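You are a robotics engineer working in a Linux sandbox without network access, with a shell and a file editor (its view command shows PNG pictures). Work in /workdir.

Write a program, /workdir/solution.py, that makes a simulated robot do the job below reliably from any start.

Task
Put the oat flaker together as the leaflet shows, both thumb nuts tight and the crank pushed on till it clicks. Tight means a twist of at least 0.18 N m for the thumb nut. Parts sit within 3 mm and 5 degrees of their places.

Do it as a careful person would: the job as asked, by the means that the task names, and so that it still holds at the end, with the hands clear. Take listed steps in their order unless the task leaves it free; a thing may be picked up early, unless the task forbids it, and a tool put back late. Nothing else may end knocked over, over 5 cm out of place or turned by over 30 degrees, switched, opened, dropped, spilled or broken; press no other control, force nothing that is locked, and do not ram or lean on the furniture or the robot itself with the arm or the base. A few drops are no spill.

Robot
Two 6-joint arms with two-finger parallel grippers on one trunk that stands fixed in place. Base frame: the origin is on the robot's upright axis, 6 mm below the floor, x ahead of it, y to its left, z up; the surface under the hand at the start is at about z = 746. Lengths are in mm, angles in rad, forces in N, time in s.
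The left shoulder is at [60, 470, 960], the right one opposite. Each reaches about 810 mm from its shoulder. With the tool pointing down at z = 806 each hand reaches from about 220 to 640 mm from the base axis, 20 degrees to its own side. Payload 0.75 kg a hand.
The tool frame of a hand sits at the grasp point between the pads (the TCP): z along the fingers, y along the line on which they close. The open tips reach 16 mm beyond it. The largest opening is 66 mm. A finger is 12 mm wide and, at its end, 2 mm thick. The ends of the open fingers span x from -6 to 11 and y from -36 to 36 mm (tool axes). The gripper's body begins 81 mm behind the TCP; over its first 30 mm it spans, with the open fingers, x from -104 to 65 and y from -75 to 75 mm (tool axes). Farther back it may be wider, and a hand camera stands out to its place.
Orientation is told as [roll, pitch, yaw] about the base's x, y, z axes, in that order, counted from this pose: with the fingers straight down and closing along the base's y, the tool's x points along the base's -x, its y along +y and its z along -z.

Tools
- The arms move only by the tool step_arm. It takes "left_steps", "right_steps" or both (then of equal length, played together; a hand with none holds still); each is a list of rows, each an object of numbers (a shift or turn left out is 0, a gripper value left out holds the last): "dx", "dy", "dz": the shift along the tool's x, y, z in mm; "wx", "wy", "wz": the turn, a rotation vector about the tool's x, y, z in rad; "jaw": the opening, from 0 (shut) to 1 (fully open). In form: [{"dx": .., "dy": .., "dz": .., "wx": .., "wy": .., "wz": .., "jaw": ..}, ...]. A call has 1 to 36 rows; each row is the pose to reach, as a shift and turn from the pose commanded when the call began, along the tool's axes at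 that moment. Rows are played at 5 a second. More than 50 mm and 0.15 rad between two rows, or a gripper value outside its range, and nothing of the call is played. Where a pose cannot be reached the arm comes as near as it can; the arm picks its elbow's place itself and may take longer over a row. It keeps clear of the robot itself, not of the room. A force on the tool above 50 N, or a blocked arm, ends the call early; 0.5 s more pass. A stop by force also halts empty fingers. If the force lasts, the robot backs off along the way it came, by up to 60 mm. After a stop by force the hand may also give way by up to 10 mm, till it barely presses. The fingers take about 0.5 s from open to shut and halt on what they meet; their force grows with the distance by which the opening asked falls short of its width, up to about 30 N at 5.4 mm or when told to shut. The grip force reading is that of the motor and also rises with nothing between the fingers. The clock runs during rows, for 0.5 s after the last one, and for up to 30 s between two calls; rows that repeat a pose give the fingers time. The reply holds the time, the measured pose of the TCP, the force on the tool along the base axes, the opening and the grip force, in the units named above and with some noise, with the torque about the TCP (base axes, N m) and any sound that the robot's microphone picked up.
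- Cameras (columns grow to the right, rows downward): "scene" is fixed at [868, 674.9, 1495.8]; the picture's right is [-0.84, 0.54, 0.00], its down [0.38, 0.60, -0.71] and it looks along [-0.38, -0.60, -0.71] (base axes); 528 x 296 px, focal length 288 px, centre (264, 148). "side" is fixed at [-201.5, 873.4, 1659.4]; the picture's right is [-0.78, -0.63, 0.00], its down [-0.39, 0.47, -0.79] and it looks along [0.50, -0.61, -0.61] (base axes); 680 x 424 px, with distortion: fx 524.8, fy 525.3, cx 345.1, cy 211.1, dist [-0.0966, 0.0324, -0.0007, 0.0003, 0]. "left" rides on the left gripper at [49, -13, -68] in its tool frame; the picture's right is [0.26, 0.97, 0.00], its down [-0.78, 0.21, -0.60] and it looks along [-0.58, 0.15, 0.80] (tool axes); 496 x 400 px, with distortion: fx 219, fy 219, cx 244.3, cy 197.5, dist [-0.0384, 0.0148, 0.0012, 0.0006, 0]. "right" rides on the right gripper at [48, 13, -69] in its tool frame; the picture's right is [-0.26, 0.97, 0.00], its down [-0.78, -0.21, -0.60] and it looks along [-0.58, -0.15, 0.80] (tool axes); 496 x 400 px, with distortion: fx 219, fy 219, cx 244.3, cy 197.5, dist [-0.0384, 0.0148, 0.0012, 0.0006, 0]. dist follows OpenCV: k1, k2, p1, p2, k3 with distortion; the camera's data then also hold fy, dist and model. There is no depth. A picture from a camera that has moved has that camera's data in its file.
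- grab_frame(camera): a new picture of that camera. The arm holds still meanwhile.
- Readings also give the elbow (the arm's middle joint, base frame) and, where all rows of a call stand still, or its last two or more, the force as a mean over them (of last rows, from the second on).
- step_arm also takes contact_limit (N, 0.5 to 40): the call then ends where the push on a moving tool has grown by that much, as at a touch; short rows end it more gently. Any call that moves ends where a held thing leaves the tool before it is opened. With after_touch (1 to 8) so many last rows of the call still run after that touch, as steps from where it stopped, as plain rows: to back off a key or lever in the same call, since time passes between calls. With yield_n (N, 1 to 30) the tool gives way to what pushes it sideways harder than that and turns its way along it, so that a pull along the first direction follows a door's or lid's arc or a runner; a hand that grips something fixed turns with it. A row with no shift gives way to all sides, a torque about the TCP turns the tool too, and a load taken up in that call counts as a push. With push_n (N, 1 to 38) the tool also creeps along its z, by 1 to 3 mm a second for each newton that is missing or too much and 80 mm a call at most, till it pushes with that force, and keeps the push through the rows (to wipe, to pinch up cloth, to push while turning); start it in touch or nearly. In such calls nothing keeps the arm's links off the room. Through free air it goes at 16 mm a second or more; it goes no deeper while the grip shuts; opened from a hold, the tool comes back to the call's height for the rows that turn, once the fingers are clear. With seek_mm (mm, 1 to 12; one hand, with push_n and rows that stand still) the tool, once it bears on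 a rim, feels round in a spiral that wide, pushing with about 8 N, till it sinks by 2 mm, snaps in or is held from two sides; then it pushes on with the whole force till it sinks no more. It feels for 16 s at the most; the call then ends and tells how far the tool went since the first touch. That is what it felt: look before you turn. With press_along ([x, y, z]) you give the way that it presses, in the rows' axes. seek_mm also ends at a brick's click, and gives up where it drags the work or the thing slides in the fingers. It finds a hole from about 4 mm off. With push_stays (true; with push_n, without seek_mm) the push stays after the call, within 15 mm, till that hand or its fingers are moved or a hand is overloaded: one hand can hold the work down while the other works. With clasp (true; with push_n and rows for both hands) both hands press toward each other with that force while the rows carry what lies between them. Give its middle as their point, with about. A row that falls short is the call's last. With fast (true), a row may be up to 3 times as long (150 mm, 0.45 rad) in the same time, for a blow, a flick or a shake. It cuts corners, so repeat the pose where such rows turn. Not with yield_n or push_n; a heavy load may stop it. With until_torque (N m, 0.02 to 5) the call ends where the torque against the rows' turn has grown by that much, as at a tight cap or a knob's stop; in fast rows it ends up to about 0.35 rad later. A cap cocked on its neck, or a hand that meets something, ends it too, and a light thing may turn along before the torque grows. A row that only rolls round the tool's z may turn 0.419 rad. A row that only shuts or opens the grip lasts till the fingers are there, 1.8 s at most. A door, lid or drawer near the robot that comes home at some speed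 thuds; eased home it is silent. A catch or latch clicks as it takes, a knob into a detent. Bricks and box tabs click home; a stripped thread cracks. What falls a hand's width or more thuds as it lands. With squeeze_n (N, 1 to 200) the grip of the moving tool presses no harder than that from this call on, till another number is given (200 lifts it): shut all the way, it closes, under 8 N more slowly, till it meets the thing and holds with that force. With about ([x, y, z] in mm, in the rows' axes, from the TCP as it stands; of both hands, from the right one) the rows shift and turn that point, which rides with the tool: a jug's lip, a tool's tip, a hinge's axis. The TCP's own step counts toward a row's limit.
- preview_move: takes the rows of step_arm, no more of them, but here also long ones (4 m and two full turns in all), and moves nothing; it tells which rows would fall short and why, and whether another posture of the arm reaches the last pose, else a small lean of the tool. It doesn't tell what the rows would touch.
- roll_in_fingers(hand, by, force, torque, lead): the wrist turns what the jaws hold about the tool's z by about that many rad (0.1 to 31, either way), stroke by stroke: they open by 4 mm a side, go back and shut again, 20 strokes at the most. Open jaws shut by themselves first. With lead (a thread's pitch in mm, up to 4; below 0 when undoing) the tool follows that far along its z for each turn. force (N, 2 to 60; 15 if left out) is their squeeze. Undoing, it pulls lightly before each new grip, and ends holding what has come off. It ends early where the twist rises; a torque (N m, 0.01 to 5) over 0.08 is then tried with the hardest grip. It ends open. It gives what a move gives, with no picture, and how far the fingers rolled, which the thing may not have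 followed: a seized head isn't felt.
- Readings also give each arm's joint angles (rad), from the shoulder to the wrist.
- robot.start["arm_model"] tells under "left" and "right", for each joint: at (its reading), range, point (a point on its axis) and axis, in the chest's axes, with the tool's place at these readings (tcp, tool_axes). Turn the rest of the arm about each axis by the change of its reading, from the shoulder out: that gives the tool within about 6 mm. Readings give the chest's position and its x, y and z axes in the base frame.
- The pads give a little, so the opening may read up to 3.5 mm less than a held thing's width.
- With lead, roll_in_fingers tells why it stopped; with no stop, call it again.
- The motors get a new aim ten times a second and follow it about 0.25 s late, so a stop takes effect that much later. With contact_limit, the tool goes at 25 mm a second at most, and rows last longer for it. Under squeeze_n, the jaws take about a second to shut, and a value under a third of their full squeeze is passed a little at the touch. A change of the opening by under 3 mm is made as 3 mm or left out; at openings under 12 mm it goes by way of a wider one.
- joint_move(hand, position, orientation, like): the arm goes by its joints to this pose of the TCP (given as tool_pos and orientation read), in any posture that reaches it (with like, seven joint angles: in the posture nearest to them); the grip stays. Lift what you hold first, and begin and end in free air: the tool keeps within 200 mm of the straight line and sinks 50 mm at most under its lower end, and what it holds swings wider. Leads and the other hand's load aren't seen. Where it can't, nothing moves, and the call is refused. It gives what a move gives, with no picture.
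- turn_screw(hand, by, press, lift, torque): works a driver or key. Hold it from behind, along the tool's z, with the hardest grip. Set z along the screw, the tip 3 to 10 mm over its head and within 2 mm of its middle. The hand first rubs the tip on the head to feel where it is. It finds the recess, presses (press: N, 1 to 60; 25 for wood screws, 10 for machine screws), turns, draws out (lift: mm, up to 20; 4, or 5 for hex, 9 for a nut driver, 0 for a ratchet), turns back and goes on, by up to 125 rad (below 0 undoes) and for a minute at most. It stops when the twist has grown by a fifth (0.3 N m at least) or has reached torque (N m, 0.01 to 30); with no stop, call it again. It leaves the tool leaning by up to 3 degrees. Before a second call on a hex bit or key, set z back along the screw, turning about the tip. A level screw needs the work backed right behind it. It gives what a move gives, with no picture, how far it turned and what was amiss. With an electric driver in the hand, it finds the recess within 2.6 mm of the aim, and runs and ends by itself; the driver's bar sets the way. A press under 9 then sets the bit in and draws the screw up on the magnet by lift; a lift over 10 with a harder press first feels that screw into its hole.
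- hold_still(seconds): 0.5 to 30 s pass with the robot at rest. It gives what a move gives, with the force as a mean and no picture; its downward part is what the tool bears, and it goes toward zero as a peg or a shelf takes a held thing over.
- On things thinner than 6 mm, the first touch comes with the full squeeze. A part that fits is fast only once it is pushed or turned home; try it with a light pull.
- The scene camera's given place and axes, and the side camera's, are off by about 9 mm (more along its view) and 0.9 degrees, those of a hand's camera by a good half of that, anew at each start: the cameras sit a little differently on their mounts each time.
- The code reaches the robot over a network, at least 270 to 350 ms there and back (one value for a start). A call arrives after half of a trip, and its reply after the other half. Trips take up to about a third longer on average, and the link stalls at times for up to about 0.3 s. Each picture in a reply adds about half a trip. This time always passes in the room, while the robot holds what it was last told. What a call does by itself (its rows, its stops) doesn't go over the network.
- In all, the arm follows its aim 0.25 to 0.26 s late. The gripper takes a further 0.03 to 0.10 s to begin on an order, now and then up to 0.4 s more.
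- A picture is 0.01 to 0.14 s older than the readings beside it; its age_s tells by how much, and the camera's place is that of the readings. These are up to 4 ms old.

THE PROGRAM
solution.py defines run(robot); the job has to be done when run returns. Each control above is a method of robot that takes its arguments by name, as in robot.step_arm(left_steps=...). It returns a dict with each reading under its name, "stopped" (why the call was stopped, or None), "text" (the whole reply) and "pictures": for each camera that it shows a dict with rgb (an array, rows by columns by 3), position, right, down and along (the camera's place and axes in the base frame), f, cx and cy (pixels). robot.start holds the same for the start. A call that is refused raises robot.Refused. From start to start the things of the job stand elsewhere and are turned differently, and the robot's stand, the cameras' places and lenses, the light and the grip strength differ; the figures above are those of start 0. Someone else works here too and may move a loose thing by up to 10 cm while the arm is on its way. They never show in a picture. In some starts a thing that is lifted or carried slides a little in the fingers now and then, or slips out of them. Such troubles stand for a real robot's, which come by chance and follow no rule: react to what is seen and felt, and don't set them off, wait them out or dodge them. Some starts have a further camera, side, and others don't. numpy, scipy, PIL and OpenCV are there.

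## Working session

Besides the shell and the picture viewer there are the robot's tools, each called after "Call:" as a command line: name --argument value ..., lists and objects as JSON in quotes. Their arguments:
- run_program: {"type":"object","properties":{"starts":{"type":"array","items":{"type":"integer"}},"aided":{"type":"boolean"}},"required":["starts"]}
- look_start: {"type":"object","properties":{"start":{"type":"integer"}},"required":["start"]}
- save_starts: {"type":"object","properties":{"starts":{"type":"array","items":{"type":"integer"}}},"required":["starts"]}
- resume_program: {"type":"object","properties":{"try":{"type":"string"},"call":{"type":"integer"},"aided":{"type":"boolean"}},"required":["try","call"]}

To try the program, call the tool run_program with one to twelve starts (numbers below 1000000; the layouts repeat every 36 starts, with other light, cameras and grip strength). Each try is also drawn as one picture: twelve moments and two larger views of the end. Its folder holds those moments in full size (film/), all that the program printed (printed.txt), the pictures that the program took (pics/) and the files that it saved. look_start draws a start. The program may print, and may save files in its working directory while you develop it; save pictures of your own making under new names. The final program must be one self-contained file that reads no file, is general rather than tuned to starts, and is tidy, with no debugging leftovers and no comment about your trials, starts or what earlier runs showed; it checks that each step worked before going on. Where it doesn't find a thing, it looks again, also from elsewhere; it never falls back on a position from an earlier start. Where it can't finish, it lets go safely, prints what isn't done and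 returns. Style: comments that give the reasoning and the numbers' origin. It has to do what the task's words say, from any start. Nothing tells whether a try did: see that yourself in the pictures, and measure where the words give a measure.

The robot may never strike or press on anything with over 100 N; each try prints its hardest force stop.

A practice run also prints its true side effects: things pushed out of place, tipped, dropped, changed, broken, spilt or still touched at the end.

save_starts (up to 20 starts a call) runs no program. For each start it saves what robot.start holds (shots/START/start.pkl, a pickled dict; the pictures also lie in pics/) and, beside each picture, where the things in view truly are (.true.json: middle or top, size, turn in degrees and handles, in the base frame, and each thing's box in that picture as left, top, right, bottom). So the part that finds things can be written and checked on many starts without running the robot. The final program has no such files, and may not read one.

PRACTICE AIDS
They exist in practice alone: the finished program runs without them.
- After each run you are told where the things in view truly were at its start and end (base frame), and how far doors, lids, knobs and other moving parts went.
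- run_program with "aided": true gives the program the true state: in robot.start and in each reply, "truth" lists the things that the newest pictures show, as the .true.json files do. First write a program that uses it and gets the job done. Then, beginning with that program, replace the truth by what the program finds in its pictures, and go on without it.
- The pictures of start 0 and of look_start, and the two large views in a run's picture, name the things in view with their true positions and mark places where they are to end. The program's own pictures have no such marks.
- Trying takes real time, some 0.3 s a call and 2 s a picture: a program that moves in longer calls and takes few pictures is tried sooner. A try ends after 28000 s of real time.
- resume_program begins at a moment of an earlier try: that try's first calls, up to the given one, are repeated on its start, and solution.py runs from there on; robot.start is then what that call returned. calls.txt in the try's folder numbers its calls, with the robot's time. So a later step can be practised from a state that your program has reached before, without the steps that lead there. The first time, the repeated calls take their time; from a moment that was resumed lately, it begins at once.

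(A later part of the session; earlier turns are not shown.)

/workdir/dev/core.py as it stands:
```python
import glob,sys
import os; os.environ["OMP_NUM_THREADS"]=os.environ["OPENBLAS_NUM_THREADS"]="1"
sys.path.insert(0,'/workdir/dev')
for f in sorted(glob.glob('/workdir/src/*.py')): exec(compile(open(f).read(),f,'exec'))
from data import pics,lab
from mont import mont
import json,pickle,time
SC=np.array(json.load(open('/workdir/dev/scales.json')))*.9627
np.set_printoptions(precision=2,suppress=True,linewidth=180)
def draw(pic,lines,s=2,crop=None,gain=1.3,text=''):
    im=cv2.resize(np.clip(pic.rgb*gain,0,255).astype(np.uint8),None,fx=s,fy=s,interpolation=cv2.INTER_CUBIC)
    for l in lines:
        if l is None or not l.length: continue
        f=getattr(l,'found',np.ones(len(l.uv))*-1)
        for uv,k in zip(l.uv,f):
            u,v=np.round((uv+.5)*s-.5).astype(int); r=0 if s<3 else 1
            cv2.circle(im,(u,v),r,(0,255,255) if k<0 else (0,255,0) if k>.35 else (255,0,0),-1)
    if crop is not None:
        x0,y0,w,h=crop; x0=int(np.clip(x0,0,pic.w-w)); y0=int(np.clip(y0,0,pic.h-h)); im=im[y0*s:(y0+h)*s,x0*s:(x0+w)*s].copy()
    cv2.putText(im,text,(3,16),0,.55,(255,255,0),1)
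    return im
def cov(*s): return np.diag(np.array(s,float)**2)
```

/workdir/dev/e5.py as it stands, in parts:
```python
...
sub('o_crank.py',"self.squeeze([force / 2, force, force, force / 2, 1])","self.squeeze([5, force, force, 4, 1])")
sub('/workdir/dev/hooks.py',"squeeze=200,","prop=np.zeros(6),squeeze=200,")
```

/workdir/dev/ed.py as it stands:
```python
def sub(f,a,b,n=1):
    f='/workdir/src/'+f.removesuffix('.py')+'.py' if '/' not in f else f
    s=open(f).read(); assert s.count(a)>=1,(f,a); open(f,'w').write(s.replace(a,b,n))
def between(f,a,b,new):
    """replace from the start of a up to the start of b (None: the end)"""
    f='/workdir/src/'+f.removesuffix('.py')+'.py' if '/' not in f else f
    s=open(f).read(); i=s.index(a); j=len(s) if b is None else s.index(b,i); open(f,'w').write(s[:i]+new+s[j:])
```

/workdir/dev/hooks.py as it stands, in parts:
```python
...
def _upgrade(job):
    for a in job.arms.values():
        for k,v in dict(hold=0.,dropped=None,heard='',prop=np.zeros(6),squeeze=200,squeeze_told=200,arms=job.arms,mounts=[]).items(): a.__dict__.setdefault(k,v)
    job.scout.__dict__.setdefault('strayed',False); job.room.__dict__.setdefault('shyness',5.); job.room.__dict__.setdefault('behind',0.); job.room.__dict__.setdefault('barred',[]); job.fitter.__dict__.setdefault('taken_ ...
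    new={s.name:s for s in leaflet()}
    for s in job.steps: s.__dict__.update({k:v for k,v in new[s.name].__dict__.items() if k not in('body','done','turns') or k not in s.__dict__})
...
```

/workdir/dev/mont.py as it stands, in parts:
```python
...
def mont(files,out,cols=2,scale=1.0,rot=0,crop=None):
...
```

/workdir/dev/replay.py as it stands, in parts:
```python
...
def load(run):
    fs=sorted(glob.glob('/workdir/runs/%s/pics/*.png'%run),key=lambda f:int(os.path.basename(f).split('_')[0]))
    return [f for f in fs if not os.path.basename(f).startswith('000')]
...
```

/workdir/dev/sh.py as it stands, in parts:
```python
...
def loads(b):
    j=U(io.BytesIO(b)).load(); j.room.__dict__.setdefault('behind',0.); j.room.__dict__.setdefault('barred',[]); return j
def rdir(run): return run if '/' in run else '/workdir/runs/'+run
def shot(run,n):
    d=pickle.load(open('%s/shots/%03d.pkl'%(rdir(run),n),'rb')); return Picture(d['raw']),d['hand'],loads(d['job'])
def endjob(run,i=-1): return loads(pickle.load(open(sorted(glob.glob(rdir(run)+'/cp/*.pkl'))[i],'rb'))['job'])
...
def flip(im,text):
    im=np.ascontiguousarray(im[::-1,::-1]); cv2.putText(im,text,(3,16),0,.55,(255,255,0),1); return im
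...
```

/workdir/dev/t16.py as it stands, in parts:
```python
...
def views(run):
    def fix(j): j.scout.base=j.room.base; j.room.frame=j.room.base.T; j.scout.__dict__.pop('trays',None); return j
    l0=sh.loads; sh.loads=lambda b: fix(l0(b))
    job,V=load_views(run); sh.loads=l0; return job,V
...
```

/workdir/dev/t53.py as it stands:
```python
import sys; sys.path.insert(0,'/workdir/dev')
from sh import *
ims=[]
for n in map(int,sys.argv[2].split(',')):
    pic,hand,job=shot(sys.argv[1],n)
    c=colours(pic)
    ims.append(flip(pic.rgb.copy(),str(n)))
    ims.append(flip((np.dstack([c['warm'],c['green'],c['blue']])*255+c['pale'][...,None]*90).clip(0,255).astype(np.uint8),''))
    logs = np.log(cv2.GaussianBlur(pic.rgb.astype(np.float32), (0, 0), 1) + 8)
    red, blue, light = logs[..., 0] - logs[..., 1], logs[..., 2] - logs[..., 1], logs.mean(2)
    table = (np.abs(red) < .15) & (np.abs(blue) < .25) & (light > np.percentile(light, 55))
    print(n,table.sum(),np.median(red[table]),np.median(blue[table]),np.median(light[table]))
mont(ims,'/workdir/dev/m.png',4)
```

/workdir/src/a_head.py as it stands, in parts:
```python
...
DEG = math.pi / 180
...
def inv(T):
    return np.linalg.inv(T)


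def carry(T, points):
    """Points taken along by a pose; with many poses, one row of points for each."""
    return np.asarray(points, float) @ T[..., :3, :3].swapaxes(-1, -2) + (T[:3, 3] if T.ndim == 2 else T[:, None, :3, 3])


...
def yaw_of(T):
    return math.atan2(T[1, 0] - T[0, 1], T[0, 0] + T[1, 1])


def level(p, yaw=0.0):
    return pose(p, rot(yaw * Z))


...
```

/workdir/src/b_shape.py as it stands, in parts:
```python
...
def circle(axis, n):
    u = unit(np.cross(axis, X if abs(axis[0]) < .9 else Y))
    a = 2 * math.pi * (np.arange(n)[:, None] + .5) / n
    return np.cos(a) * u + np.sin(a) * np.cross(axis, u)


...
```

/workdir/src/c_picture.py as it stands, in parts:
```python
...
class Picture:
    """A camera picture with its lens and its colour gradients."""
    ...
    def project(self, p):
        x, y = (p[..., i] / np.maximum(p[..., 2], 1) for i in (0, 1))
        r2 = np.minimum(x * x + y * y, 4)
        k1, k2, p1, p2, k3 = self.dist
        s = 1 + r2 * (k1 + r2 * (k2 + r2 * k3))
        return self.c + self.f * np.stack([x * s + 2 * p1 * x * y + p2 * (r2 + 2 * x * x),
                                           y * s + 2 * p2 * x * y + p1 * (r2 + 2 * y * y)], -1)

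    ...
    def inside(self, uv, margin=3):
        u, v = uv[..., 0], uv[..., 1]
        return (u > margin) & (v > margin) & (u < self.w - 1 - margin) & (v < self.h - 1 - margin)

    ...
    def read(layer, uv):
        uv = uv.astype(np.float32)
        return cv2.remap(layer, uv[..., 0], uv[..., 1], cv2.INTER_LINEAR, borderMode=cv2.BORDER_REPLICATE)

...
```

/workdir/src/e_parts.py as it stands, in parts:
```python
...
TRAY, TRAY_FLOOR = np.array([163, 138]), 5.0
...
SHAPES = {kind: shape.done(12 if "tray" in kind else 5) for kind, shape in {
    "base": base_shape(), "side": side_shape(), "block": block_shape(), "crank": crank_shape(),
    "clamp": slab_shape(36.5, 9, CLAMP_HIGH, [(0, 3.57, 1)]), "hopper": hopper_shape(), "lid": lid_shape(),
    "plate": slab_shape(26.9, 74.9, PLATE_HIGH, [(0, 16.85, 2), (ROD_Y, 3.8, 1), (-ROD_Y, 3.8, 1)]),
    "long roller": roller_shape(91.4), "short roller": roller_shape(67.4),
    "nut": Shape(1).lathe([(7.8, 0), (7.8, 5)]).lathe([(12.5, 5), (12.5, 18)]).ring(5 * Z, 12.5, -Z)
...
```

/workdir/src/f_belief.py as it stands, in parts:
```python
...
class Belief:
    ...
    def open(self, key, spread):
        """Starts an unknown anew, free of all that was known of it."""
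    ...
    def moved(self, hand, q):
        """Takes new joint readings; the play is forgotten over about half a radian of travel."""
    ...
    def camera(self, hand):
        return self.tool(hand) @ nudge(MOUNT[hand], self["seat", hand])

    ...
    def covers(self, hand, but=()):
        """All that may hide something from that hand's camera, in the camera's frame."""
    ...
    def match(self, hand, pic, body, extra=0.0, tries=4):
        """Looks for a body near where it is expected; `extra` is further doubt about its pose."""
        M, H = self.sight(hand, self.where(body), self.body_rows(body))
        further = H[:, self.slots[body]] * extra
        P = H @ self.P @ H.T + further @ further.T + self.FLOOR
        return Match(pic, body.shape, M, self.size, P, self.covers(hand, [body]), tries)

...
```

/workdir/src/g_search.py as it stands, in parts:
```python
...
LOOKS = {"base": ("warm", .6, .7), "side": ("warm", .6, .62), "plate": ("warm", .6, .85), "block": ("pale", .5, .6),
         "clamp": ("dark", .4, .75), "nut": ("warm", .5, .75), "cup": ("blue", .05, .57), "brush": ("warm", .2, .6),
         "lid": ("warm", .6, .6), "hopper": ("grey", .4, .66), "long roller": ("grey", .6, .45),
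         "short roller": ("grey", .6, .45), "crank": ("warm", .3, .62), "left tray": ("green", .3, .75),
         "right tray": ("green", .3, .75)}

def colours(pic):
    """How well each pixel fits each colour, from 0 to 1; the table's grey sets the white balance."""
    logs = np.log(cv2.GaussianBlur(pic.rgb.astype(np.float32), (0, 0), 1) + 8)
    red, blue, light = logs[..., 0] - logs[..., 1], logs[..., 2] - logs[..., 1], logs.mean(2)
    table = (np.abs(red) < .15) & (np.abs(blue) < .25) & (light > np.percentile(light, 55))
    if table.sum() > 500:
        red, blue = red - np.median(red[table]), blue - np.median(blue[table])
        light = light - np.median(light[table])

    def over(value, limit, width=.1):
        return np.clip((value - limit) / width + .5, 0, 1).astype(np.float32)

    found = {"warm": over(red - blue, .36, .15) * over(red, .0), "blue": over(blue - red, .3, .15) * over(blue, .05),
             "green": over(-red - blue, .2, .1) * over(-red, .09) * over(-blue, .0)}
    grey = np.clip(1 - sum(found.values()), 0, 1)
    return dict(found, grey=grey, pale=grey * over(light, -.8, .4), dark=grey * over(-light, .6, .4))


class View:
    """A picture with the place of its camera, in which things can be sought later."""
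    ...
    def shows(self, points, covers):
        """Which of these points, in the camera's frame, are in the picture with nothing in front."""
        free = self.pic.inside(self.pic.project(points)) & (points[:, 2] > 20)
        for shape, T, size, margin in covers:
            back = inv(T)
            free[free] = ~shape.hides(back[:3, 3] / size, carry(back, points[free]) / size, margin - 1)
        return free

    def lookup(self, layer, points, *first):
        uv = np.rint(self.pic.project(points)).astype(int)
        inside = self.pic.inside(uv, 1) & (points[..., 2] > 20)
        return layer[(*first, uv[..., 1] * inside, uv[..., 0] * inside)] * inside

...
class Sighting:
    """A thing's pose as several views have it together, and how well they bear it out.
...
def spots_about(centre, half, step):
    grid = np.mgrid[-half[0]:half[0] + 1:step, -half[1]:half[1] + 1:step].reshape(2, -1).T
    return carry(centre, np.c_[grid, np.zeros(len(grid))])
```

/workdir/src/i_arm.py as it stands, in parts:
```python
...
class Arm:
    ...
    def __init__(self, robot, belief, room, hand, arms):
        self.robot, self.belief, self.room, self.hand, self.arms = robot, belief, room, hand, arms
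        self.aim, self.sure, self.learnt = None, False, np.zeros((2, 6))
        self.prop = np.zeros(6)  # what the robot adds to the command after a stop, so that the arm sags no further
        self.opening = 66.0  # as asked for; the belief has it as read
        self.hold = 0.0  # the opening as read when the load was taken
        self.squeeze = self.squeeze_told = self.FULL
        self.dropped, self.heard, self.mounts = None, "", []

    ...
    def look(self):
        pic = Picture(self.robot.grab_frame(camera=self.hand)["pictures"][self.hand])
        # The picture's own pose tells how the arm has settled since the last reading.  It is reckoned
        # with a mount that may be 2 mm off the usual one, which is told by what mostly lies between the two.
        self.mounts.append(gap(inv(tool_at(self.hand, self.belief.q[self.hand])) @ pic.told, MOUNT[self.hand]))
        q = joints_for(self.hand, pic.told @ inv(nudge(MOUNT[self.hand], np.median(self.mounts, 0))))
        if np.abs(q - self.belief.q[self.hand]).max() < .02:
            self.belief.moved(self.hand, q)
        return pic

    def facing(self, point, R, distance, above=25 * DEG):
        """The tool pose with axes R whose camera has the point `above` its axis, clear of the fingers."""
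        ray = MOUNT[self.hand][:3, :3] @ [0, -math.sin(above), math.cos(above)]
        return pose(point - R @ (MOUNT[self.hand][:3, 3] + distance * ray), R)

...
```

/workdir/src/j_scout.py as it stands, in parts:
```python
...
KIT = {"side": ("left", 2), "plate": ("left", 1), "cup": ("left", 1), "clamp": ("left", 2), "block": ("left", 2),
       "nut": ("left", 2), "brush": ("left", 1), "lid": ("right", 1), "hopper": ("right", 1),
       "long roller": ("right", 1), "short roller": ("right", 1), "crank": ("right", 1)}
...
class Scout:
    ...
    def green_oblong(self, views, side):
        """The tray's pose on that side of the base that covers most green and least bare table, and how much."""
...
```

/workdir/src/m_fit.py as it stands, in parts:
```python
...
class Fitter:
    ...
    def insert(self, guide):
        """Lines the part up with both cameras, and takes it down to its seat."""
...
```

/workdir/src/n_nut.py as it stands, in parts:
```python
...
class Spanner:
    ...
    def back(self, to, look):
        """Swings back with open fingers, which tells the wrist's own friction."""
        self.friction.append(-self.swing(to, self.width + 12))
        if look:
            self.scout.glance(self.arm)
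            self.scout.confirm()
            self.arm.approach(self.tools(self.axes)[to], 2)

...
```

View /workdir/dev/m.png

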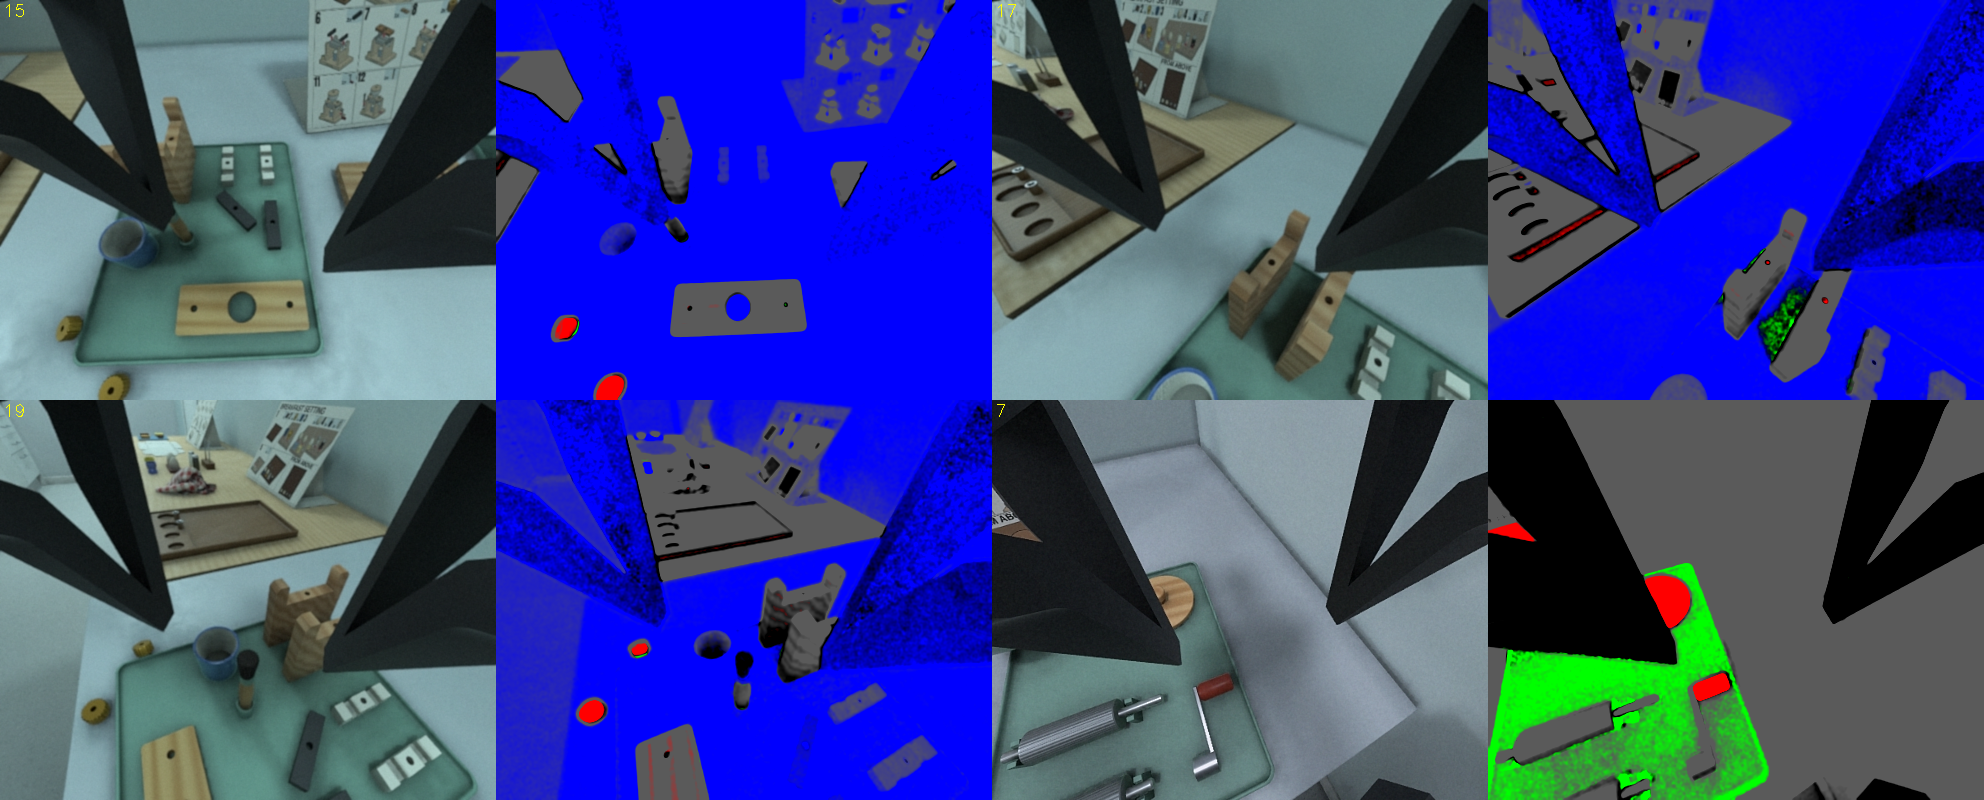

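```bash
cd /workdir && ls runs | wc -l && ls shots | wc -l && for r in 048_start1001 046_start66 038_start37; do ls runs/$r/pics | wc -l; done; ls runs/048_start1001/pics | head -20; cat > dev/t54.py <<'E'
import glob,cv2,numpy as np,os,re,pickle
def chroma(f):
    im=cv2.imread(f)[::2,::2,::-1].astype(np.float32)
    logs=np.log(cv2.GaussianBlur(im,(0,0),.7)+8)
    return logs[...,0]-logs[...,1],logs[...,2]-logs[...,1],logs.mean(2)
def mode(r,b,l):
    m=l>np.percentile(l,55)
    H,e,_=np.histogram2d(r[m],b[m],61,[[-.61,.61]]*2)
    H=cv2.GaussianBlur(H,(0,0),2); i,j=np.unravel_index(H.argmax(),H.shape); return e[i]+.01,e[j]+.01
latest={}
for d in sorted(glob.glob('runs/*_start*')):
    if len(glob.glob(d+'/pics/*left.png'))>12 and len(glob.glob(d+'/pics/*right.png'))>8 and 'resum' not in d: latest.setdefault(int(d.split('start')[1]),[]).append(d)
out={}
for s,ds in sorted(latest.items()):
    d=max(ds,key=lambda d:len(os.listdir(d+'/pics')))
    row=''
    for h in ('left','right'):
        fs=sorted(glob.glob(d+'/pics/*_%s.png'%h),key=lambda f:int(os.path.basename(f).split('_')[0]))[1:9]
        M=np.array([mode(*chroma(f)) for f in fs]); out[s,h]=d,M
        row+=' %s %5.2f %5.2f ±%.2f'%(h[0],*np.median(M,0),np.abs(M-np.median(M,0)).max())
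    print(s,row,end=' |' if len(out)%6 else '\n')
pickle.dump(out,open('dev/casts.pkl','wb'))
E
python dev/t54.py
```

```text
161
40
414
432
370
000_left.json
000_left.png
000_right.json
000_right.png
000_scene.json
000_scene.png
000_side.json
000_side.png
005_right.json
005_right.png
007_right.json
007_right.png
010_right.json
010_right.png
012_right.json
012_right.png
015_right.json
015_right.png
018_right.json
018_right.png
0  l -0.00  0.06 ±0.02 r -0.05 -0.06 ±0.02 |1  l -0.06  0.06 ±0.02 r -0.08  0.02 ±0.04 |2  l  0.04 -0.00 ±0.02 r -0.06  0.04 ±0.02
3  l  0.04 -0.00 ±0.02 r  0.02 -0.00 ±0.02 |4  l -0.02  0.08 ±0.02 r -0.08 -0.00 ±0.02 |5  l -0.06  0.04 ±0.02 r -0.00  0.01 ±0.02
6  l  0.02  0.02 ±0.02 r -0.00 -0.04 ±0.02 |7  l -0.11  0.02 ±0.01 r -0.02  0.05 ±0.02 |8  l -0.12 -0.04 ±0.02 r -0.10  0.02 ±0.02
9  l -0.01  0.08 ±0.02 r -0.08  0.01 ±0.02 |10  l -0.06  0.02 ±0.02 r -0.10 -0.03 ±0.03 |11  l -0.18  0.05 ±0.05 r -0.08  0.12 ±0.06
12  l  0.02  0.08 ±0.02 r  0.06  0.04 ±0.02 |13  l  0.04 -0.00 ±0.02 r -0.04 -0.04 ±0.02 |14  l -0.04 -0.02 ±0.00 r -0.04 -0.01 ±0.02
15  l -0.00 -0.00 ±0.02 r -0.08 -0.00 ±0.02 |16  l  0.02 -0.00 ±0.02 r  0.02 -0.06 ±0.02 |17  l -0.06 -0.00 ±0.04 r  0.06  0.10 ±0.02
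18  l -0.02 -0.00 ±0.02 r -0.08  0.04 ±0.02 |19  l -0.02  0.08 ±0.02 r -0.11  0.10 ±0.04 |20  l -0.04  0.12 ±0.02 r -0.02 -0.06 ±0.02
21  l  0.02 -0.02 ±0.02 r -0.00 -0.02 ±0.02 |22  l -0.06 -0.08 ±0.02 r -0.06  0.02 ±0.02 |23  l -0.06  0.09 ±0.03 r -0.08  0.15 ±0.03
24  l -0.02 -0.06 ±0.02 r  0.08 -0.02 ±0.02 |25  l -0.02  0.04 ±0.02 r -0.02  0.04 ±0.02 |26  l  0.06 -0.00 ±0.02 r -0.02  0.04 ±0.02
27  l  0.02  0.04 ±0.02 r -0.04  0.02 ±0.02 |28  l -0.02  0.04 ±0.02 r -0.10 -0.10 ±0.02 |29  l  0.02 -0.00 ±0.02 r -0.00  0.02 ±0.00
30  l -0.03 -0.02 ±0.01 r -0.08 -0.04 ±0.02 |31  l  0.04 -0.06 ±0.02 r -0.16  0.04 ±0.02 |32  l -0.06  0.08 ±0.02 r -0.00  0.04 ±0.02
33  l -0.04 -0.05 ±0.02 r -0.04  0.06 ±0.02 |34  l  0.04 -0.02 ±0.00 r -0.06 -0.08 ±0.02 |35  l -0.04 -0.00 ±0.02 r -0.06  0.02 ±0.02
36  l -0.02  0.04 ±0.02 r -0.08 -0.06 ±0.02 |37  l -0.16 -0.00 ±0.02 r -0.02  0.06 ±0.04 |38  l -0.08  0.02 ±0.02 r -0.06  0.04 ±0.02
39  l -0.04 -0.08 ±0.02 r -0.06 -0.16 ±0.02 |40  l -0.08  0.08 ±0.02 r -0.08  0.11 ±0.01 |41  l -0.00 -0.02 ±0.02 r -0.06 -0.02 ±0.02
43  l  0.06  0.14 ±0.02 r -0.00 -0.02 ±0.02 |44  l -0.02 -0.04 ±0.02 r -0.06 -0.00 ±0.02 |45  l -0.11  0.06 ±0.02 r -0.08 -0.02 ±0.02
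46  l -0.12 -0.04 ±0.00 r -0.06  0.02 ±0.02 |47  l -0.06 -0.08 ±0.02 r -0.04  0.02 ±0.02 |48  l -0.00 -0.04 ±0.02 r -0.08  0.02 ±0.02
49  l -0.02  0.08 ±0.02 r -0.10 -0.02 ±0.02 |50  l -0.04 -0.00 ±0.02 r -0.07  0.06 ±0.02 |51  l -0.08  0.04 ±0.02 r -0.00  0.08 ±0.02
52  l -0.02  0.04 ±0.02 r -0.08 -0.02 ±0.02 |53  l -0.04 -0.04 ±0.02 r  0.06 -0.12 ±0.02 |54  l -0.08 -0.00 ±0.02 r -0.14 -0.04 ±0.02
55  l -0.04 -0.06 ±0.02 r  0.02 -0.02 ±0.00 |56  l -0.05 -0.00 ±0.02 r -0.08  0.06 ±0.02 |57  l  0.02 -0.04 ±0.02 r -0.06  0.04 ±0.02
58  l -0.06 -0.04 ±0.02 r  0.02 -0.04 ±0.00 |59  l -0.04 -0.02 ±0.02 r  0.04  0.02 ±0.00 |60  l -0.10 -0.02 ±0.02 r -0.10  0.04 ±0.04
61  l -0.00  0.07 ±0.01 r  0.02  0.08 ±0.02 |62  l -0.09  0.08 ±0.02 r -0.06  0.02 ±0.02 |63  l -0.06 -0.06 ±0.02 r -0.04 -0.05 ±0.01
64  l -0.02  0.03 ±0.03 r -0.04  0.08 ±0.02 |65  l -0.09 -0.07 ±0.01 r -0.02 -0.00 ±0.02 |66  l -0.00  0.02 ±0.02 r -0.04 -0.04 ±0.02
67  l -0.06  0.02 ±0.02 r  0.06  0.02 ±0.02 |68  l -0.08 -0.10 ±0.00 r -0.02 -0.12 ±0.02 |69  l -0.00  0.06 ±0.00 r -0.04  0.06 ±0.02
70  l -0.02  0.02 ±0.02 r -0.00  0.06 ±0.02 |71  l -0.04 -0.00 ±0.02 r -0.12 -0.12 ±0.02 |73  l -0.04 -0.06 ±0.02 r -0.02 -0.04 ±0.02
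1001  l -0.00 -0.08 ±0.02 r  0.02 -0.00 ±0.02 |1002  l -0.04 -0.00 ±0.02 r -0.06  0.08 ±0.02 |1003  l -0.00  0.08 ±0.02 r  0.04  0.08 ±0.02
1004  l -0.10  0.02 ±0.02 r -0.00  0.02 ±0.02 |1005  l -0.04 -0.08 ±0.02 r -0.10  0.08 ±0.02 |1006  l -0.10 -0.00 ±0.00 r -0.02 -0.02 ±0.02
1007  l  0.05  0.06 ±0.01 r -0.00  0.02 ±0.02 |1008  l -0.04  0.02 ±0.02 r  0.04 -0.04 ±0.02 |1009  l -0.02  0.02 ±0.02 r  0.08 -0.00 ±0.02
1010  l -0.02  0.02 ±0.02 r -0.04  0.01 ±0.01 |1011  l -0.10  0.03 ±0.01 r -0.08  0.08 ±0.02 |1012  l -0.22  0.02 ±0.02 r -0.08  0.06 ±0.02
```

```bash
cd /workdir && grep -n "colour\|\.rgb\|silhouette" src/*.py | grep -v "^src/g_search" | cut -c1-170; sed -n 1,75p src/c_picture.py; ls -d runs/*/shots | wc -l;  ls -d runs/*/shots | sed 's/runs.//; s/.shots//; s/_start/_/' | tr '\n' ' '; cat dev/ed.py
```

```text
src/b_shape.py:33:        """A change of colour round an upright wall."""
src/c_picture.py:6:    """A camera picture with its lens and its colour gradients."""
src/c_picture.py:11:        self.data, self.rgb = data, data["rgb"]
src/c_picture.py:12:        self.h, self.w = self.rgb.shape[:2]
src/c_picture.py:20:        layers = cv2.GaussianBlur(self.rgb.astype(np.float32), (0, 0), .7) @ mix.T
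src/c_picture.py:28:    def silhouette(self):
src/c_picture.py:30:        return Picture(dict(self.data, rgb=np.maximum(self.rgb, .35 * np.percentile(self.rgb, 85))))
src/j_scout.py:68:            rough = Match(pic.silhouette(), open_fingers(), M, 1.0, P + belief.FLOOR / 4, tries=8)
src/j_scout.py:114:                                     yaw_of(start) + np.arange(-54, 55, 6) * DEG, np.ones_like(view.colour["warm"]))
src/j_scout.py:200:            votes += shown * view.lookup(view.colour["green"] - .7 * view.colour["pale"], points)


# ---------------------------------------------------------------- matching shapes to pictures

class Picture:
    """A camera picture with its lens and its colour gradients."""

    BINS = 8

    def __init__(self, data):
        self.data, self.rgb = data, data["rgb"]
        self.h, self.w = self.rgb.shape[:2]
        self.f = np.array([data["f"], data.get("fy", data["f"])], float)
        self.c = np.array([data["cx"], data["cy"]], float)
        self.dist = np.array(data.get("dist", [0] * 5), float)
        u, _, vt = np.linalg.svd(np.array([data["right"], data["down"], data["along"]], float).T)
        self.told = pose(data["position"], u @ vt)
        # brightness, red against blue and green against both; hue counts more, as shade leaves it alone
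        mix = np.array([[1 / 3, 1 / 3, 1 / 3], [.8, 0, -.8], [-.8, 1.6, -.8]], np.float32)
        layers = cv2.GaussianBlur(self.rgb.astype(np.float32), (0, 0), .7) @ mix.T
        layers[..., 1:] = cv2.GaussianBlur(np.ascontiguousarray(layers[..., 1:]), (0, 0), .7)
        # contrast is taken against the brightness nearby, so that a shadowed edge counts as a lit one does
        near = cv2.GaussianBlur(layers[..., 0], (0, 0), 5)[..., None] + 25
        self.gx = cv2.Sobel(layers, cv2.CV_32F, 1, 0) / 8 / near
        self.gy = cv2.Sobel(layers, cv2.CV_32F, 0, 1) / 8 / near
        self.maps = {}

    def silhouette(self):
        """The same picture with all that is dark made one shade."""
        return Picture(dict(self.data, rgb=np.maximum(self.rgb, .35 * np.percentile(self.rgb, 85))))

    def project(self, p):
        x, y = (p[..., i] / np.maximum(p[..., 2], 1) for i in (0, 1))
        r2 = np.minimum(x * x + y * y, 4)
        k1, k2, p1, p2, k3 = self.dist
        s = 1 + r2 * (k1 + r2 * (k2 + r2 * k3))
        return self.c + self.f * np.stack([x * s + 2 * p1 * x * y + p2 * (r2 + 2 * x * x),
                                           y * s + 2 * p2 * x * y + p1 * (r2 + 2 * y * y)], -1)

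    def rays(self, uv):
        K = np.array([[self.f[0], 0, self.c[0]], [0, self.f[1], self.c[1]], [0, 0, 1]])
        xy = cv2.undistortPoints(np.array(uv, float).reshape(-1, 1, 2), K, self.dist).reshape(-1, 2)
        return np.c_[xy, np.ones(len(xy))]

    def inside(self, uv, margin=3):
        u, v = uv[..., 0], uv[..., 1]
        return (u > margin) & (v > margin) & (u < self.w - 1 - margin) & (v < self.h - 1 - margin)

    @staticmethod
    def read(layer, uv):
        uv = uv.astype(np.float32)
        return cv2.remap(layer, uv[..., 0], uv[..., 1], cv2.INTER_LINEAR, borderMode=cv2.BORDER_REPLICATE)

    @staticmethod
    def clarity(across, along):
        """0 to 1 from squared gradients; wood grain gives about 0.02 a pixel, a real edge 0.05 and more."""
        e = np.maximum(across - 2 * along, 0)
        return e / (e + .035 ** 2)

    def nearness(self, reach):
        """For each edge direction: how clear an edge lies within about that many pixels."""
        if reach not in self.maps:
            xx, xy, yy = ((a * b).sum(2) for a, b in ((self.gx, self.gx), (self.gx, self.gy), (self.gy, self.gy)))
            disc = cv2.getStructuringElement(cv2.MORPH_ELLIPSE, (2 * (reach // 2) + 1,) * 2)
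            layers = []
            for a in np.arange(self.BINS) * math.pi / self.BINS:
                c, s = math.cos(a), math.sin(a)
                across = c * c * xx + 2 * c * s * xy + s * s * yy
                m = cv2.dilate(self.clarity(across, xx + yy - across), disc)
                # print and other clutter has edges everywhere, and so proves little
                layers.append(cv2.GaussianBlur(m, (0, 0), reach / 2) - .6 * cv2.blur(m, (6 * reach + 9,) * 2))
            self.maps[reach] = np.array(layers, np.float16)
        return self.maps[reach]

    def peaks(self, uv, normal, dark, reach):
134
010_0 010_20 010_32 010_6 011_1 011_10 011_14 011_2 011_3 011_4 011_5 011_7 011_8 011_9 012_7 012_8 013_2 013_7 013_8 014_7 015_7 016_7 018_7 020_7 022_7 024_7 025_7 026_7 027_7 029_7 030_7 031_0 031_10 031_14 031_2 031_20 031_21 031_22 031_25 031_3 031_32 031_6 031_8 033_0 033_10 033_12 033_14 033_2 033_20 033_22 033_28 033_29 033_3 033_32 033_8 034_0 034_14 034_20 034_21 034_22 034_25 034_29 034_3 035_1 035_11 035_12 035_13 035_15 035_17 035_19 035_21 035_4 035_5 035_7 035_9 037_16 037_18 037_23 037_24 037_25 037_26 037_27 037_30 037_31 037_33 037_34 037_35 038_37 038_40 038_41 038_43 038_45 038_47 038_48 038_49 038_51 038_53 038_55 038_57 039_47 040_47 041_47 042_47 043_47 044_53 045_36 045_38 045_39 045_44 045_46 045_50 045_52 045_54 045_56 045_58 045_59 045_60 046_61 046_62 046_63 046_64 046_65 046_66 046_67 046_68 046_69 046_70 046_71 046_73 047_62 049_1012 049_37 049_45 049_54 def sub(f,a,b,n=1):
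    f='/workdir/src/'+f.removesuffix('.py')+'.py' if '/' not in f else f
    s=open(f).read(); assert s.count(a)>=1,(f,a); open(f,'w').write(s.replace(a,b,n))
def between(f,a,b,new):
    """replace from the start of a up to the start of b (None: the end)"""
    f='/workdir/src/'+f.removesuffix('.py')+'.py' if '/' not in f else f
    s=open(f).read(); i=s.index(a); j=len(s) if b is None else s.index(b,i); open(f,'w').write(s[:i]+new+s[j:])
```

```bash
cd /workdir && cat > dev/e30.py <<'E'
from ed import *
between('g_search','def colours(pic):','    def over(value','''def tones(rgb):
    """Red and blue against green, and brightness, all as logarithms; and which pixels are the brighter ones."""
    logs = np.log(cv2.GaussianBlur(rgb.astype(np.float32), (0, 0), 1) + 8)
    light = logs.mean(2)
    return logs[..., 0] - logs[..., 1], logs[..., 2] - logs[..., 1], light, light > np.percentile(light, 55)


def cast_of(pic):
    """A camera's gains for red, green and blue, from a picture whose commonest bright thing is the grey table."""
    red, blue, _, bright = tones(pic.rgb)
    counts, limits, _ = np.histogram2d(red[bright], blue[bright], np.arange(-.5, .51, .02))
    i, j = np.unravel_index(cv2.GaussianBlur(counts, (0, 0), 2).argmax(), counts.shape)
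    return np.exp([limits[i] + .01, 0, limits[j] + .01])


def colours(pic):
    """How well each pixel fits each colour, from 0 to 1; the table's grey sets the fine white balance."""
    red, blue, light, bright = tones(pic.rgb / pic.cast)
    table = (np.abs(red) < .1) & (np.abs(blue) < .15) & bright
    if table.sum() > 500:
        red, blue = red - np.median(red[table]), blue - np.median(blue[table])
        light = light - np.median(light[table])

''')
sub('c_picture','        self.maps = {}\n','        self.maps, self.cast = {}, np.ones(3)\n')
sub('i_arm','self.dropped, self.heard, self.mounts = None, "", []','self.dropped, self.heard, self.mounts, self.casts = None, "", [], []')
sub('i_arm','''            self.belief.moved(self.hand, q)
        return pic
''','''            self.belief.moved(self.hand, q)
        # the first pictures are of the bare base, with the table all round it
        if len(self.casts) < 5:
            self.casts.append(cast_of(pic))
        pic.cast = np.median(self.casts, 0)
        return pic
''')
sub('/workdir/dev/hooks.py','mounts=[]','mounts=[],casts=[]')
sub('/workdir/dev/sh.py',"return Picture(d['raw']),d['hand'],loads(d['job'])","p=Picture(d['raw']); p.cast=cast(run,d['hand']); return p,d['hand'],loads(d['job'])")
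sub('/workdir/dev/sh.py',"def shot(run,n):","""import functools
@functools.cache
def cast(run,hand):
    c=[]
    for f in sorted(glob.glob(rdir(run)+'/shots/*.pkl')):
        d=pickle.load(open(f,'rb'))
        if d['hand']==hand: c.append(cast_of(Picture(d['raw'])))
        if len(c)==5: break
    return np.median(c,0)
def shot(run,n):""")
E
cd dev && python e30.py && cat > t55.py <<'E'
import sys; sys.path.insert(0,'/workdir/dev')
from sh import *
runs=[os.path.basename(os.path.dirname(d)) for p in ('035','037','038','045','046','049_start1012') for d in sorted(glob.glob('/workdir/runs/%s*/shots'%p))]
out={}
for run in runs:
    try:
        n_end=int([l for l in open(rdir(run)+'/log.txt').read().split('CHECKPOINT prepared')[0].split('\n') if ' PIC ' in l][-1].split()[3])
        bodies=endjob(run,0).belief.bodies
    except Exception as e: print(run,e); continue
    res={}
    for n in range(n_end+1):
        pic,hand,job=shot(run,n); B=job.belief
        if n<3: continue
        B.bodies=bodies
        v=View(B,hand,pic); red,blue,light,bright=tones(pic.rgb/pic.cast); t=(np.abs(red)<.1)&(np.abs(blue)<.15)&bright
        L=[a-np.median(a[t]) for a in (red,blue,light)]
        for b in bodies:
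            if b.kind!='base' and (KIT[b.kind][0] if b.kind in KIT else b.kind.split()[0])!=hand: continue
            p=carry(v.back@b.T,b.shape.filling*B.size); s=v.shows(p,v.covers([b]))
            if s.mean()>.5 and np.linalg.norm(p.mean(0))<420:
                res.setdefault(b.kind,[]).append([v.lookup(v.colour[LOOKS[b.kind][0]],p[s]).mean()]+[np.median(v.lookup(a,p[s])) for a in L])
    out[run]={k:np.median(x,0) for k,x in res.items()}
pickle.dump(out,open('/workdir/dev/paints.pkl','wb'))
for k in LOOKS:
    A=np.array([r[k] for r in out.values() if k in r]); names=[n for n,r in out.items() if k in r]; o=np.argsort(A[:,0])[:3]
    print('%-13s need %.2f paint'%(k,LOOKS[k][1]),np.percentile(A[:,0],[0,5,50]),'red',np.percentile(A[:,1],[0,50,100]),'blue',np.percentile(A[:,2],[0,50,100]),'light',np.percentile(A[:,3],[0,50,100]),[names[i][9:] for i in o])
E
time python t55.py
```

```text
base          need 0.60 paint [0.9  0.94 0.98] red [0.19 0.26 0.34] blue [-0.48 -0.33 -0.2 ] light [-0.44 -0.26 -0.13] ['16', '54', '46']
side          need 0.60 paint [0.86 0.96 0.99] red [0.18 0.25 0.34] blue [-0.51 -0.33 -0.2 ] light [-0.76 -0.6  -0.34] ['33', '27', '9']
plate         need 0.60 paint [0.75 0.85 0.9 ] red [0.18 0.24 0.33] blue [-0.47 -0.3  -0.2 ] light [-0.46 -0.18  0.03] ['33', '27', '54']
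block         need 0.50 paint [0.82 0.92 0.98] red [0.01 0.04 0.06] blue [-0.11 -0.08 -0.05] light [-0.3  -0.08  0.16] ['33', '35', '9']
clamp         need 0.40 paint [0.74 0.83 0.94] red [-0.05 -0.01  0.02] blue [-0.04 -0.    0.05] light [-1.34 -1.02 -0.76] ['47', '61', '53']
nut           need 0.50 paint [0.89 0.97 1.  ] red [0.13 0.25 0.36] blue [-1.55 -0.84 -0.56] light [-1.37 -0.67 -0.29] ['33', '18', '66']
cup           need 0.05 paint [0.03 0.06 0.15] red [-0.07  0.03  0.05] blue [-0.11 -0.07  0.01] light [-1.16 -0.61 -0.21] ['21', '59', '57']
brush         need 0.20 paint [0.18 0.38 0.46] red [0.03 0.12 0.21] blue [-0.34 -0.21 -0.14] light [-1.14 -0.88 -0.63] ['33', '58', '43']
lid           need 0.60 paint [0.97 1.   1.  ] red [0.19 0.27 0.35] blue [-0.56 -0.37 -0.22] light [-0.49 -0.28 -0.05] ['16', '43', '37']
hopper        need 0.40 paint [0.7  0.74 0.83] red [-0.08 -0.02  0.01] blue [-0.04 -0.01  0.04] light [-1.27 -0.89 -0.67] ['53', '59', '36']
long roller   need 0.60 paint [0.87 0.89 0.94] red [-0.05 -0.01  0.01] blue [-0.04 -0.    0.06] light [-0.77 -0.48 -0.24] ['27', '63', '30']
short roller  need 0.60 paint [0.88 0.93 0.98] red [-0.04 -0.01  0.02] blue [-0.04 -0.    0.06] light [-0.65 -0.44 -0.22] ['30', '5', '41']
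crank         need 0.30 paint [0.5  0.59 0.62] red [0.36 0.69 0.85] blue [-0.38 -0.06  0.17] light [-0.93 -0.66 -0.35] ['4', '37', '63']
left tray     need 0.30 paint [0.83 0.88 0.96] red [-0.25 -0.2  -0.14] blue [-0.21 -0.14 -0.07] light [-0.72 -0.48 -0.24] ['37', '7', '50']
right tray    need 0.30 paint [0.78 0.89 0.97] red [-0.26 -0.2  -0.15] blue [-0.22 -0.14 -0.07] light [-0.79 -0.54 -0.29] ['57', '44', '4']
real	1m1.855s
user	0m54.443s
sys	0m2.239s
```

```bash
cd /workdir && for k in cup brush; do for f in runs/0{35,37,38,45,46}_start*/log.txt; do awk -v k=$k -v f=$f '/CHECKPOINT prepared/{exit} $3=="sighting" && $4==k && $5>.72 && !d{d=1; split(f,a,"/"); print substr($7,2), $5, a[2]}' $f; done | sort -n | head -6 | tr '\n' ';'; echo; done; python dev/t53.py 049_start1012 15,17,19,7 >/dev/null; python - <<'E'
import cv2
im=cv2.imread('/workdir/dev/m.png'); cv2.imwrite('/workdir/dev/m.png',cv2.resize(im,None,fx=.6,fy=.6,interpolation=cv2.INTER_AREA))
E
for r in 038_start37 038_start45 045_start54 049_start37 049_start45 049_start54; do echo $r $(awk '/BODY/{printf "%s%s ",$4,($5~/^[a-z]/?$5:"")} /CHECKPOINT prepared/{print "| t",$2; exit}' runs/$r/log.txt); done
```

```text
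0.05 0.90 045_start50;0.06 0.86 046_start68;0.06 1.33 038_start57;0.07 0.95 045_start46;0.07 1.02 046_start63;0.07 1.06 035_start17;
0.27 0.95 045_start56;0.31 0.91 045_start46;0.36 0.83 038_start48;0.36 0.87 035_start12;0.37 0.84 038_start37;0.38 1.13 037_start27;
038_start37 base lid hopper longroller shortroller crank lefttray side side plate cup clamp clamp block block nut nut brush | t 108.8
038_start45 base righttray lid hopper longroller shortroller crank lefttray side side plate cup clamp clamp block nut nut brush | t 183.5
045_start54 base righttray lid hopper longroller shortroller crank lefttray side side plate cup clamp clamp block block nut brush | t 153.3
049_start37 base lid hopper longroller shortroller crank lefttray side side plate cup clamp clamp block block nut nut brush | t 109.6
049_start45 base righttray lid hopper longroller shortroller crank lefttray side side plate cup clamp clamp block nut nut brush | t 176.4
049_start54 base righttray lid hopper longroller shortroller crank lefttray side side plate cup clamp clamp block block nut nut brush | t 119.5
```

View /workdir/dev/m.png

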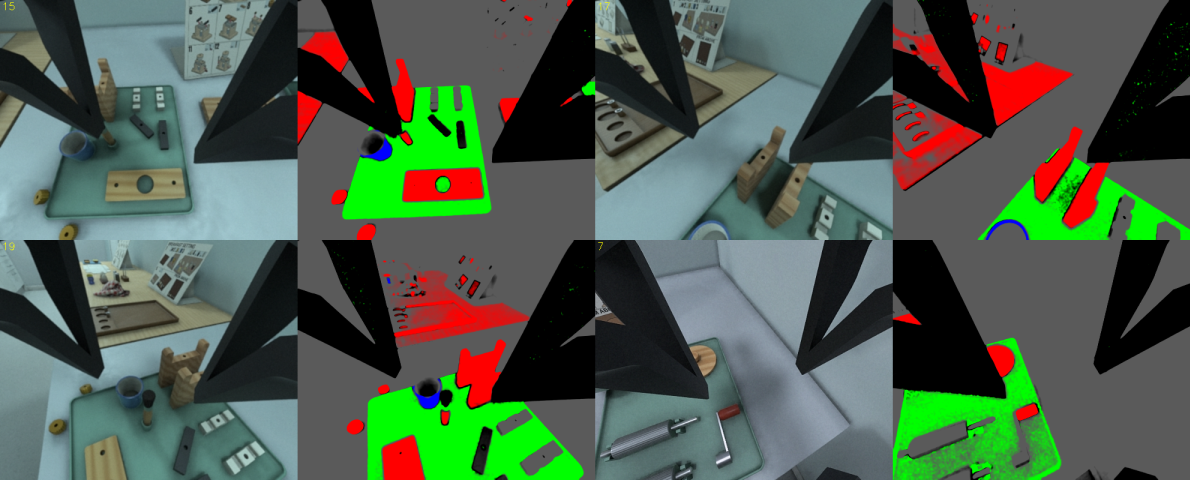

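```bash
cd /workdir && grep -E "PIC|sighting right tray" runs/049_start37/log.txt | sed -n 7,18p | cut -c1-100; grep -E "sighting block|BODY block" runs/049_start45/log.txt | awk '$1<62' | cut -c1-90 | awk '{k=$1" "int($8/20); if(s[k]++<2)print}' | head -20; cat > dev/t56.py <<'E'
import sys; sys.path.insert(0,'/workdir/dev')
from sh import *
run='049_start37'; views=[]
for n in range(6,13):
    pic,hand,job=shot(run,n); views.append(View(job.belief,hand,pic))
    if n>=9:
        cover,T=job.scout.green_oblong(views[-6:],-1); s=Sighting('right tray',T,(6,6,1.5,.004,.004,.03),views[-6:]); print(n,hand,cover,T[:3,3],yaw_of(T)/DEG,s.merit,s.share,s.weight,s.T[:3,3],yaw_of(s.T)/DEG)
ims=[flip(draw(v.pic,[v.match(SHAPES['right tray'],s.T,Sighting.CAMERA)],1),'') for v in views[:6]]
mont(ims,'/workdir/dev/m.png',3)
E
python dev/t56.py
```

```text
  16   30.3 PIC 6 right
  18   33.3 PIC 7 right
  20   36.0 PIC 8 right
  22   39.4 PIC 9 right
  22   39.4   sighting right tray 0.93 w1.1 p0.51 [ 542. -335.  733.]
  22   39.4   sighting right tray 0.93 w1.1 p0.51 [ 542. -335.  733.]
  24   43.8 PIC 10 right
  24   43.8   sighting right tray 0.93 w1.3 p0.46 [ 541. -334.  734.]
  24   43.8   sighting right tray 0.93 w1.3 p0.46 [ 541. -334.  734.]
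  26   48.9 PIC 11 right
  26   48.9   sighting right tray 0.94 w1.4 p0.46 [ 541. -334.  734.]
  26   48.9   sighting right tray 0.94 w1.4 p0.46 [ 541. -334.  734.]
  41  100.5   sighting block 0.74 w0.8 p0.96 [440. 128. 744.]
  41  100.5   sighting block 0.79 w0.9 p0.96 [441. 128. 743.]
  43  114.1   sighting block 0.53 w0.3 p1.00 [440. 129. 745.]
  45  120.5   sighting block 0.45 w4.9 p0.99 [709. 233. 740.]
  45  120.5   sighting block 0.62 w0.3 p1.00 [440. 129. 745.]
  53  137.9   sighting block 0.52 w5.4 p0.99 [694. 231. 754.]
  53  137.9   sighting block 0.49 w5.5 p0.99 [695. 232. 752.]
  59  168.7   sighting block 0.46 w4.5 p0.99 [696. 228. 752.]
  59  168.7   sighting block 0.43 w4.4 p0.99 [694. 226. 753.]
  61  176.4 BODY block [440.9 128.1 753. ] yaw -179 tilt 0.6 
9 right 0.18236832320690155 [ 537.02 -337.11  732.24] 6.001881412035271 0.9248023694673095 0.810053831875042 1.0948711918121838 [ 541.62 -334.89  733.34] 6.404010414352594
10 right 0.07328058034181595 [ 536.49 -332.14  732.24] 6.001881412035271 0.9248036346158273 0.7949007758901764 1.2586619395954681 [ 541.48 -334.4   733.56] 6.461163700510468
11 right 0.09440113604068756 [ 536.49 -332.14  732.24] 6.001881412035271 0.9370422244626226 0.7935784719661798 1.4042344544937342 [ 541.37 -333.69  733.65] 6.54200129241409
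12 right 0.0942947119474411 [ 536.74 -333.19  732.24] 4.001881412035272 0.953513057297177 0.8183020170954612 1.2358576193589381 [ 541.81 -333.17  733.66] 6.597663852864377Traceback (most recent call last):
  File "/workdir/dev/t56.py", line 8, in <module>
    ims=[flip(draw(v.pic,[v.match(SHAPES['right tray'],s.T,Sighting.CAMERA)],1),'') for v in views[:6]]
              ~~~~^^^^^^^^^^^^^^^^^^^^^^^^^^^^^^^^^^^^^^^^^^^^^^^^^^^^^^^^^^^^^
  File "/workdir/dev/core.py", line 14, in draw
    f=getattr(l,'found',np.ones(len(l.uv))*-1)
                                    ^^^^
AttributeError: 'Match' object has no attribute 'uv'
```

View /workdir/dev/m.png

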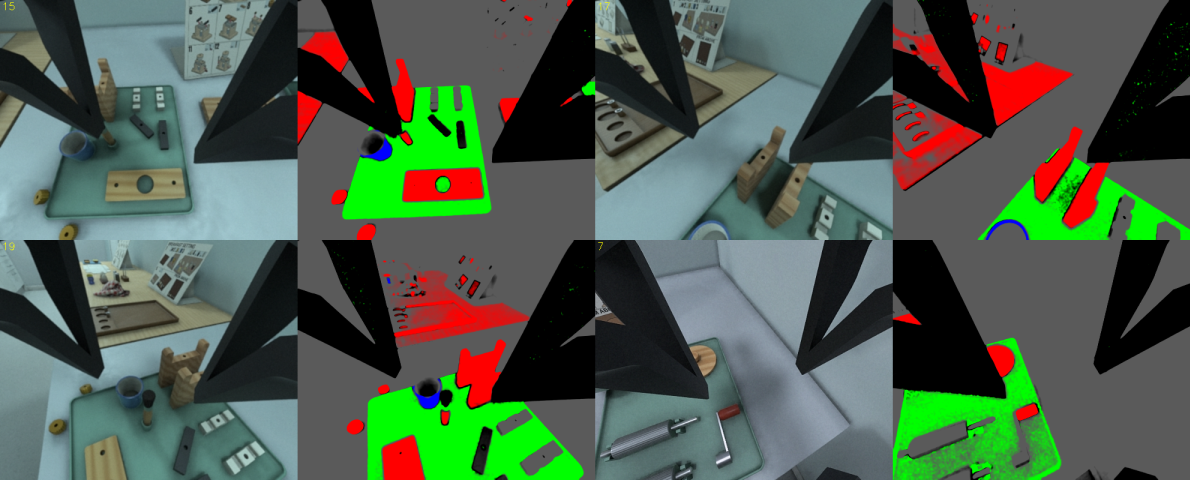

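```bash
cd /workdir && cat > dev/t56.py <<'E'
import sys; sys.path.insert(0,'/workdir/dev')
from sh import *
ims=[]
for n in (6,9):
    pic,hand,job=shot('049_start37',n); v=View(job.belief,hand,pic); c=v.colour
    red,blue,light,bright=tones(pic.rgb/pic.cast); t=(np.abs(red)<.1)&(np.abs(blue)<.15)&bright
    L=[a-np.median(a[t]) for a in (red,blue,light)]
    p=carry(v.back,spots_about(level(np.array([541,-334,736.]),6*DEG),TRAY*.9,8)); s=v.shows(p,v.robot)
    print(pic.cast,[np.percentile(v.lookup(a,p[s]),[10,30,50,70]) for a in L],'table sd',[a[t].std() for a in L[:2]], (L[0]+L[1])[t].std())
    ims.append(flip(pic.rgb.copy(),str(n))); ims.append(flip((np.dstack([c['warm'],c['green'],c['blue']])*255+c['pale'][...,None]*90).clip(0,255).astype(np.uint8),''))
for n in range(15,27):
    pic,hand,job=shot('049_start45',n); im=pic.rgb.copy()
    uv=pic.project(carry(inv(job.belief.camera(hand)),np.array([[622.,406,753]])))[0]
    if pic.inside(uv): cv2.circle(im,tuple(map(int,uv)),22,(255,0,0),1); ims.append(flip(im,str(n)))
ims=[cv2.resize(i,None,fx=.7,fy=.7,interpolation=cv2.INTER_AREA) for i in ims]
mont(ims[:12],'/workdir/dev/m.png',4)
E
python dev/t56.py
```

```text
[0.97 1.   1.05] [array([-0.18, -0.17, -0.16, -0.14]), array([-0.07, -0.07, -0.06, -0.05]), array([-1.06, -0.78, -0.56, -0.42])] table sd [np.float32(0.028044697), np.float32(0.014235989)] 0.022831468
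[0.97 1.   1.05] [array([-0.17, -0.15, -0.14, -0.02]), array([-0.23, -0.07, -0.06, -0.05]), array([-1.61, -0.82, -0.54, -0.41])] table sd [np.float32(0.031459056), np.float32(0.013997794)] 0.024822334
```

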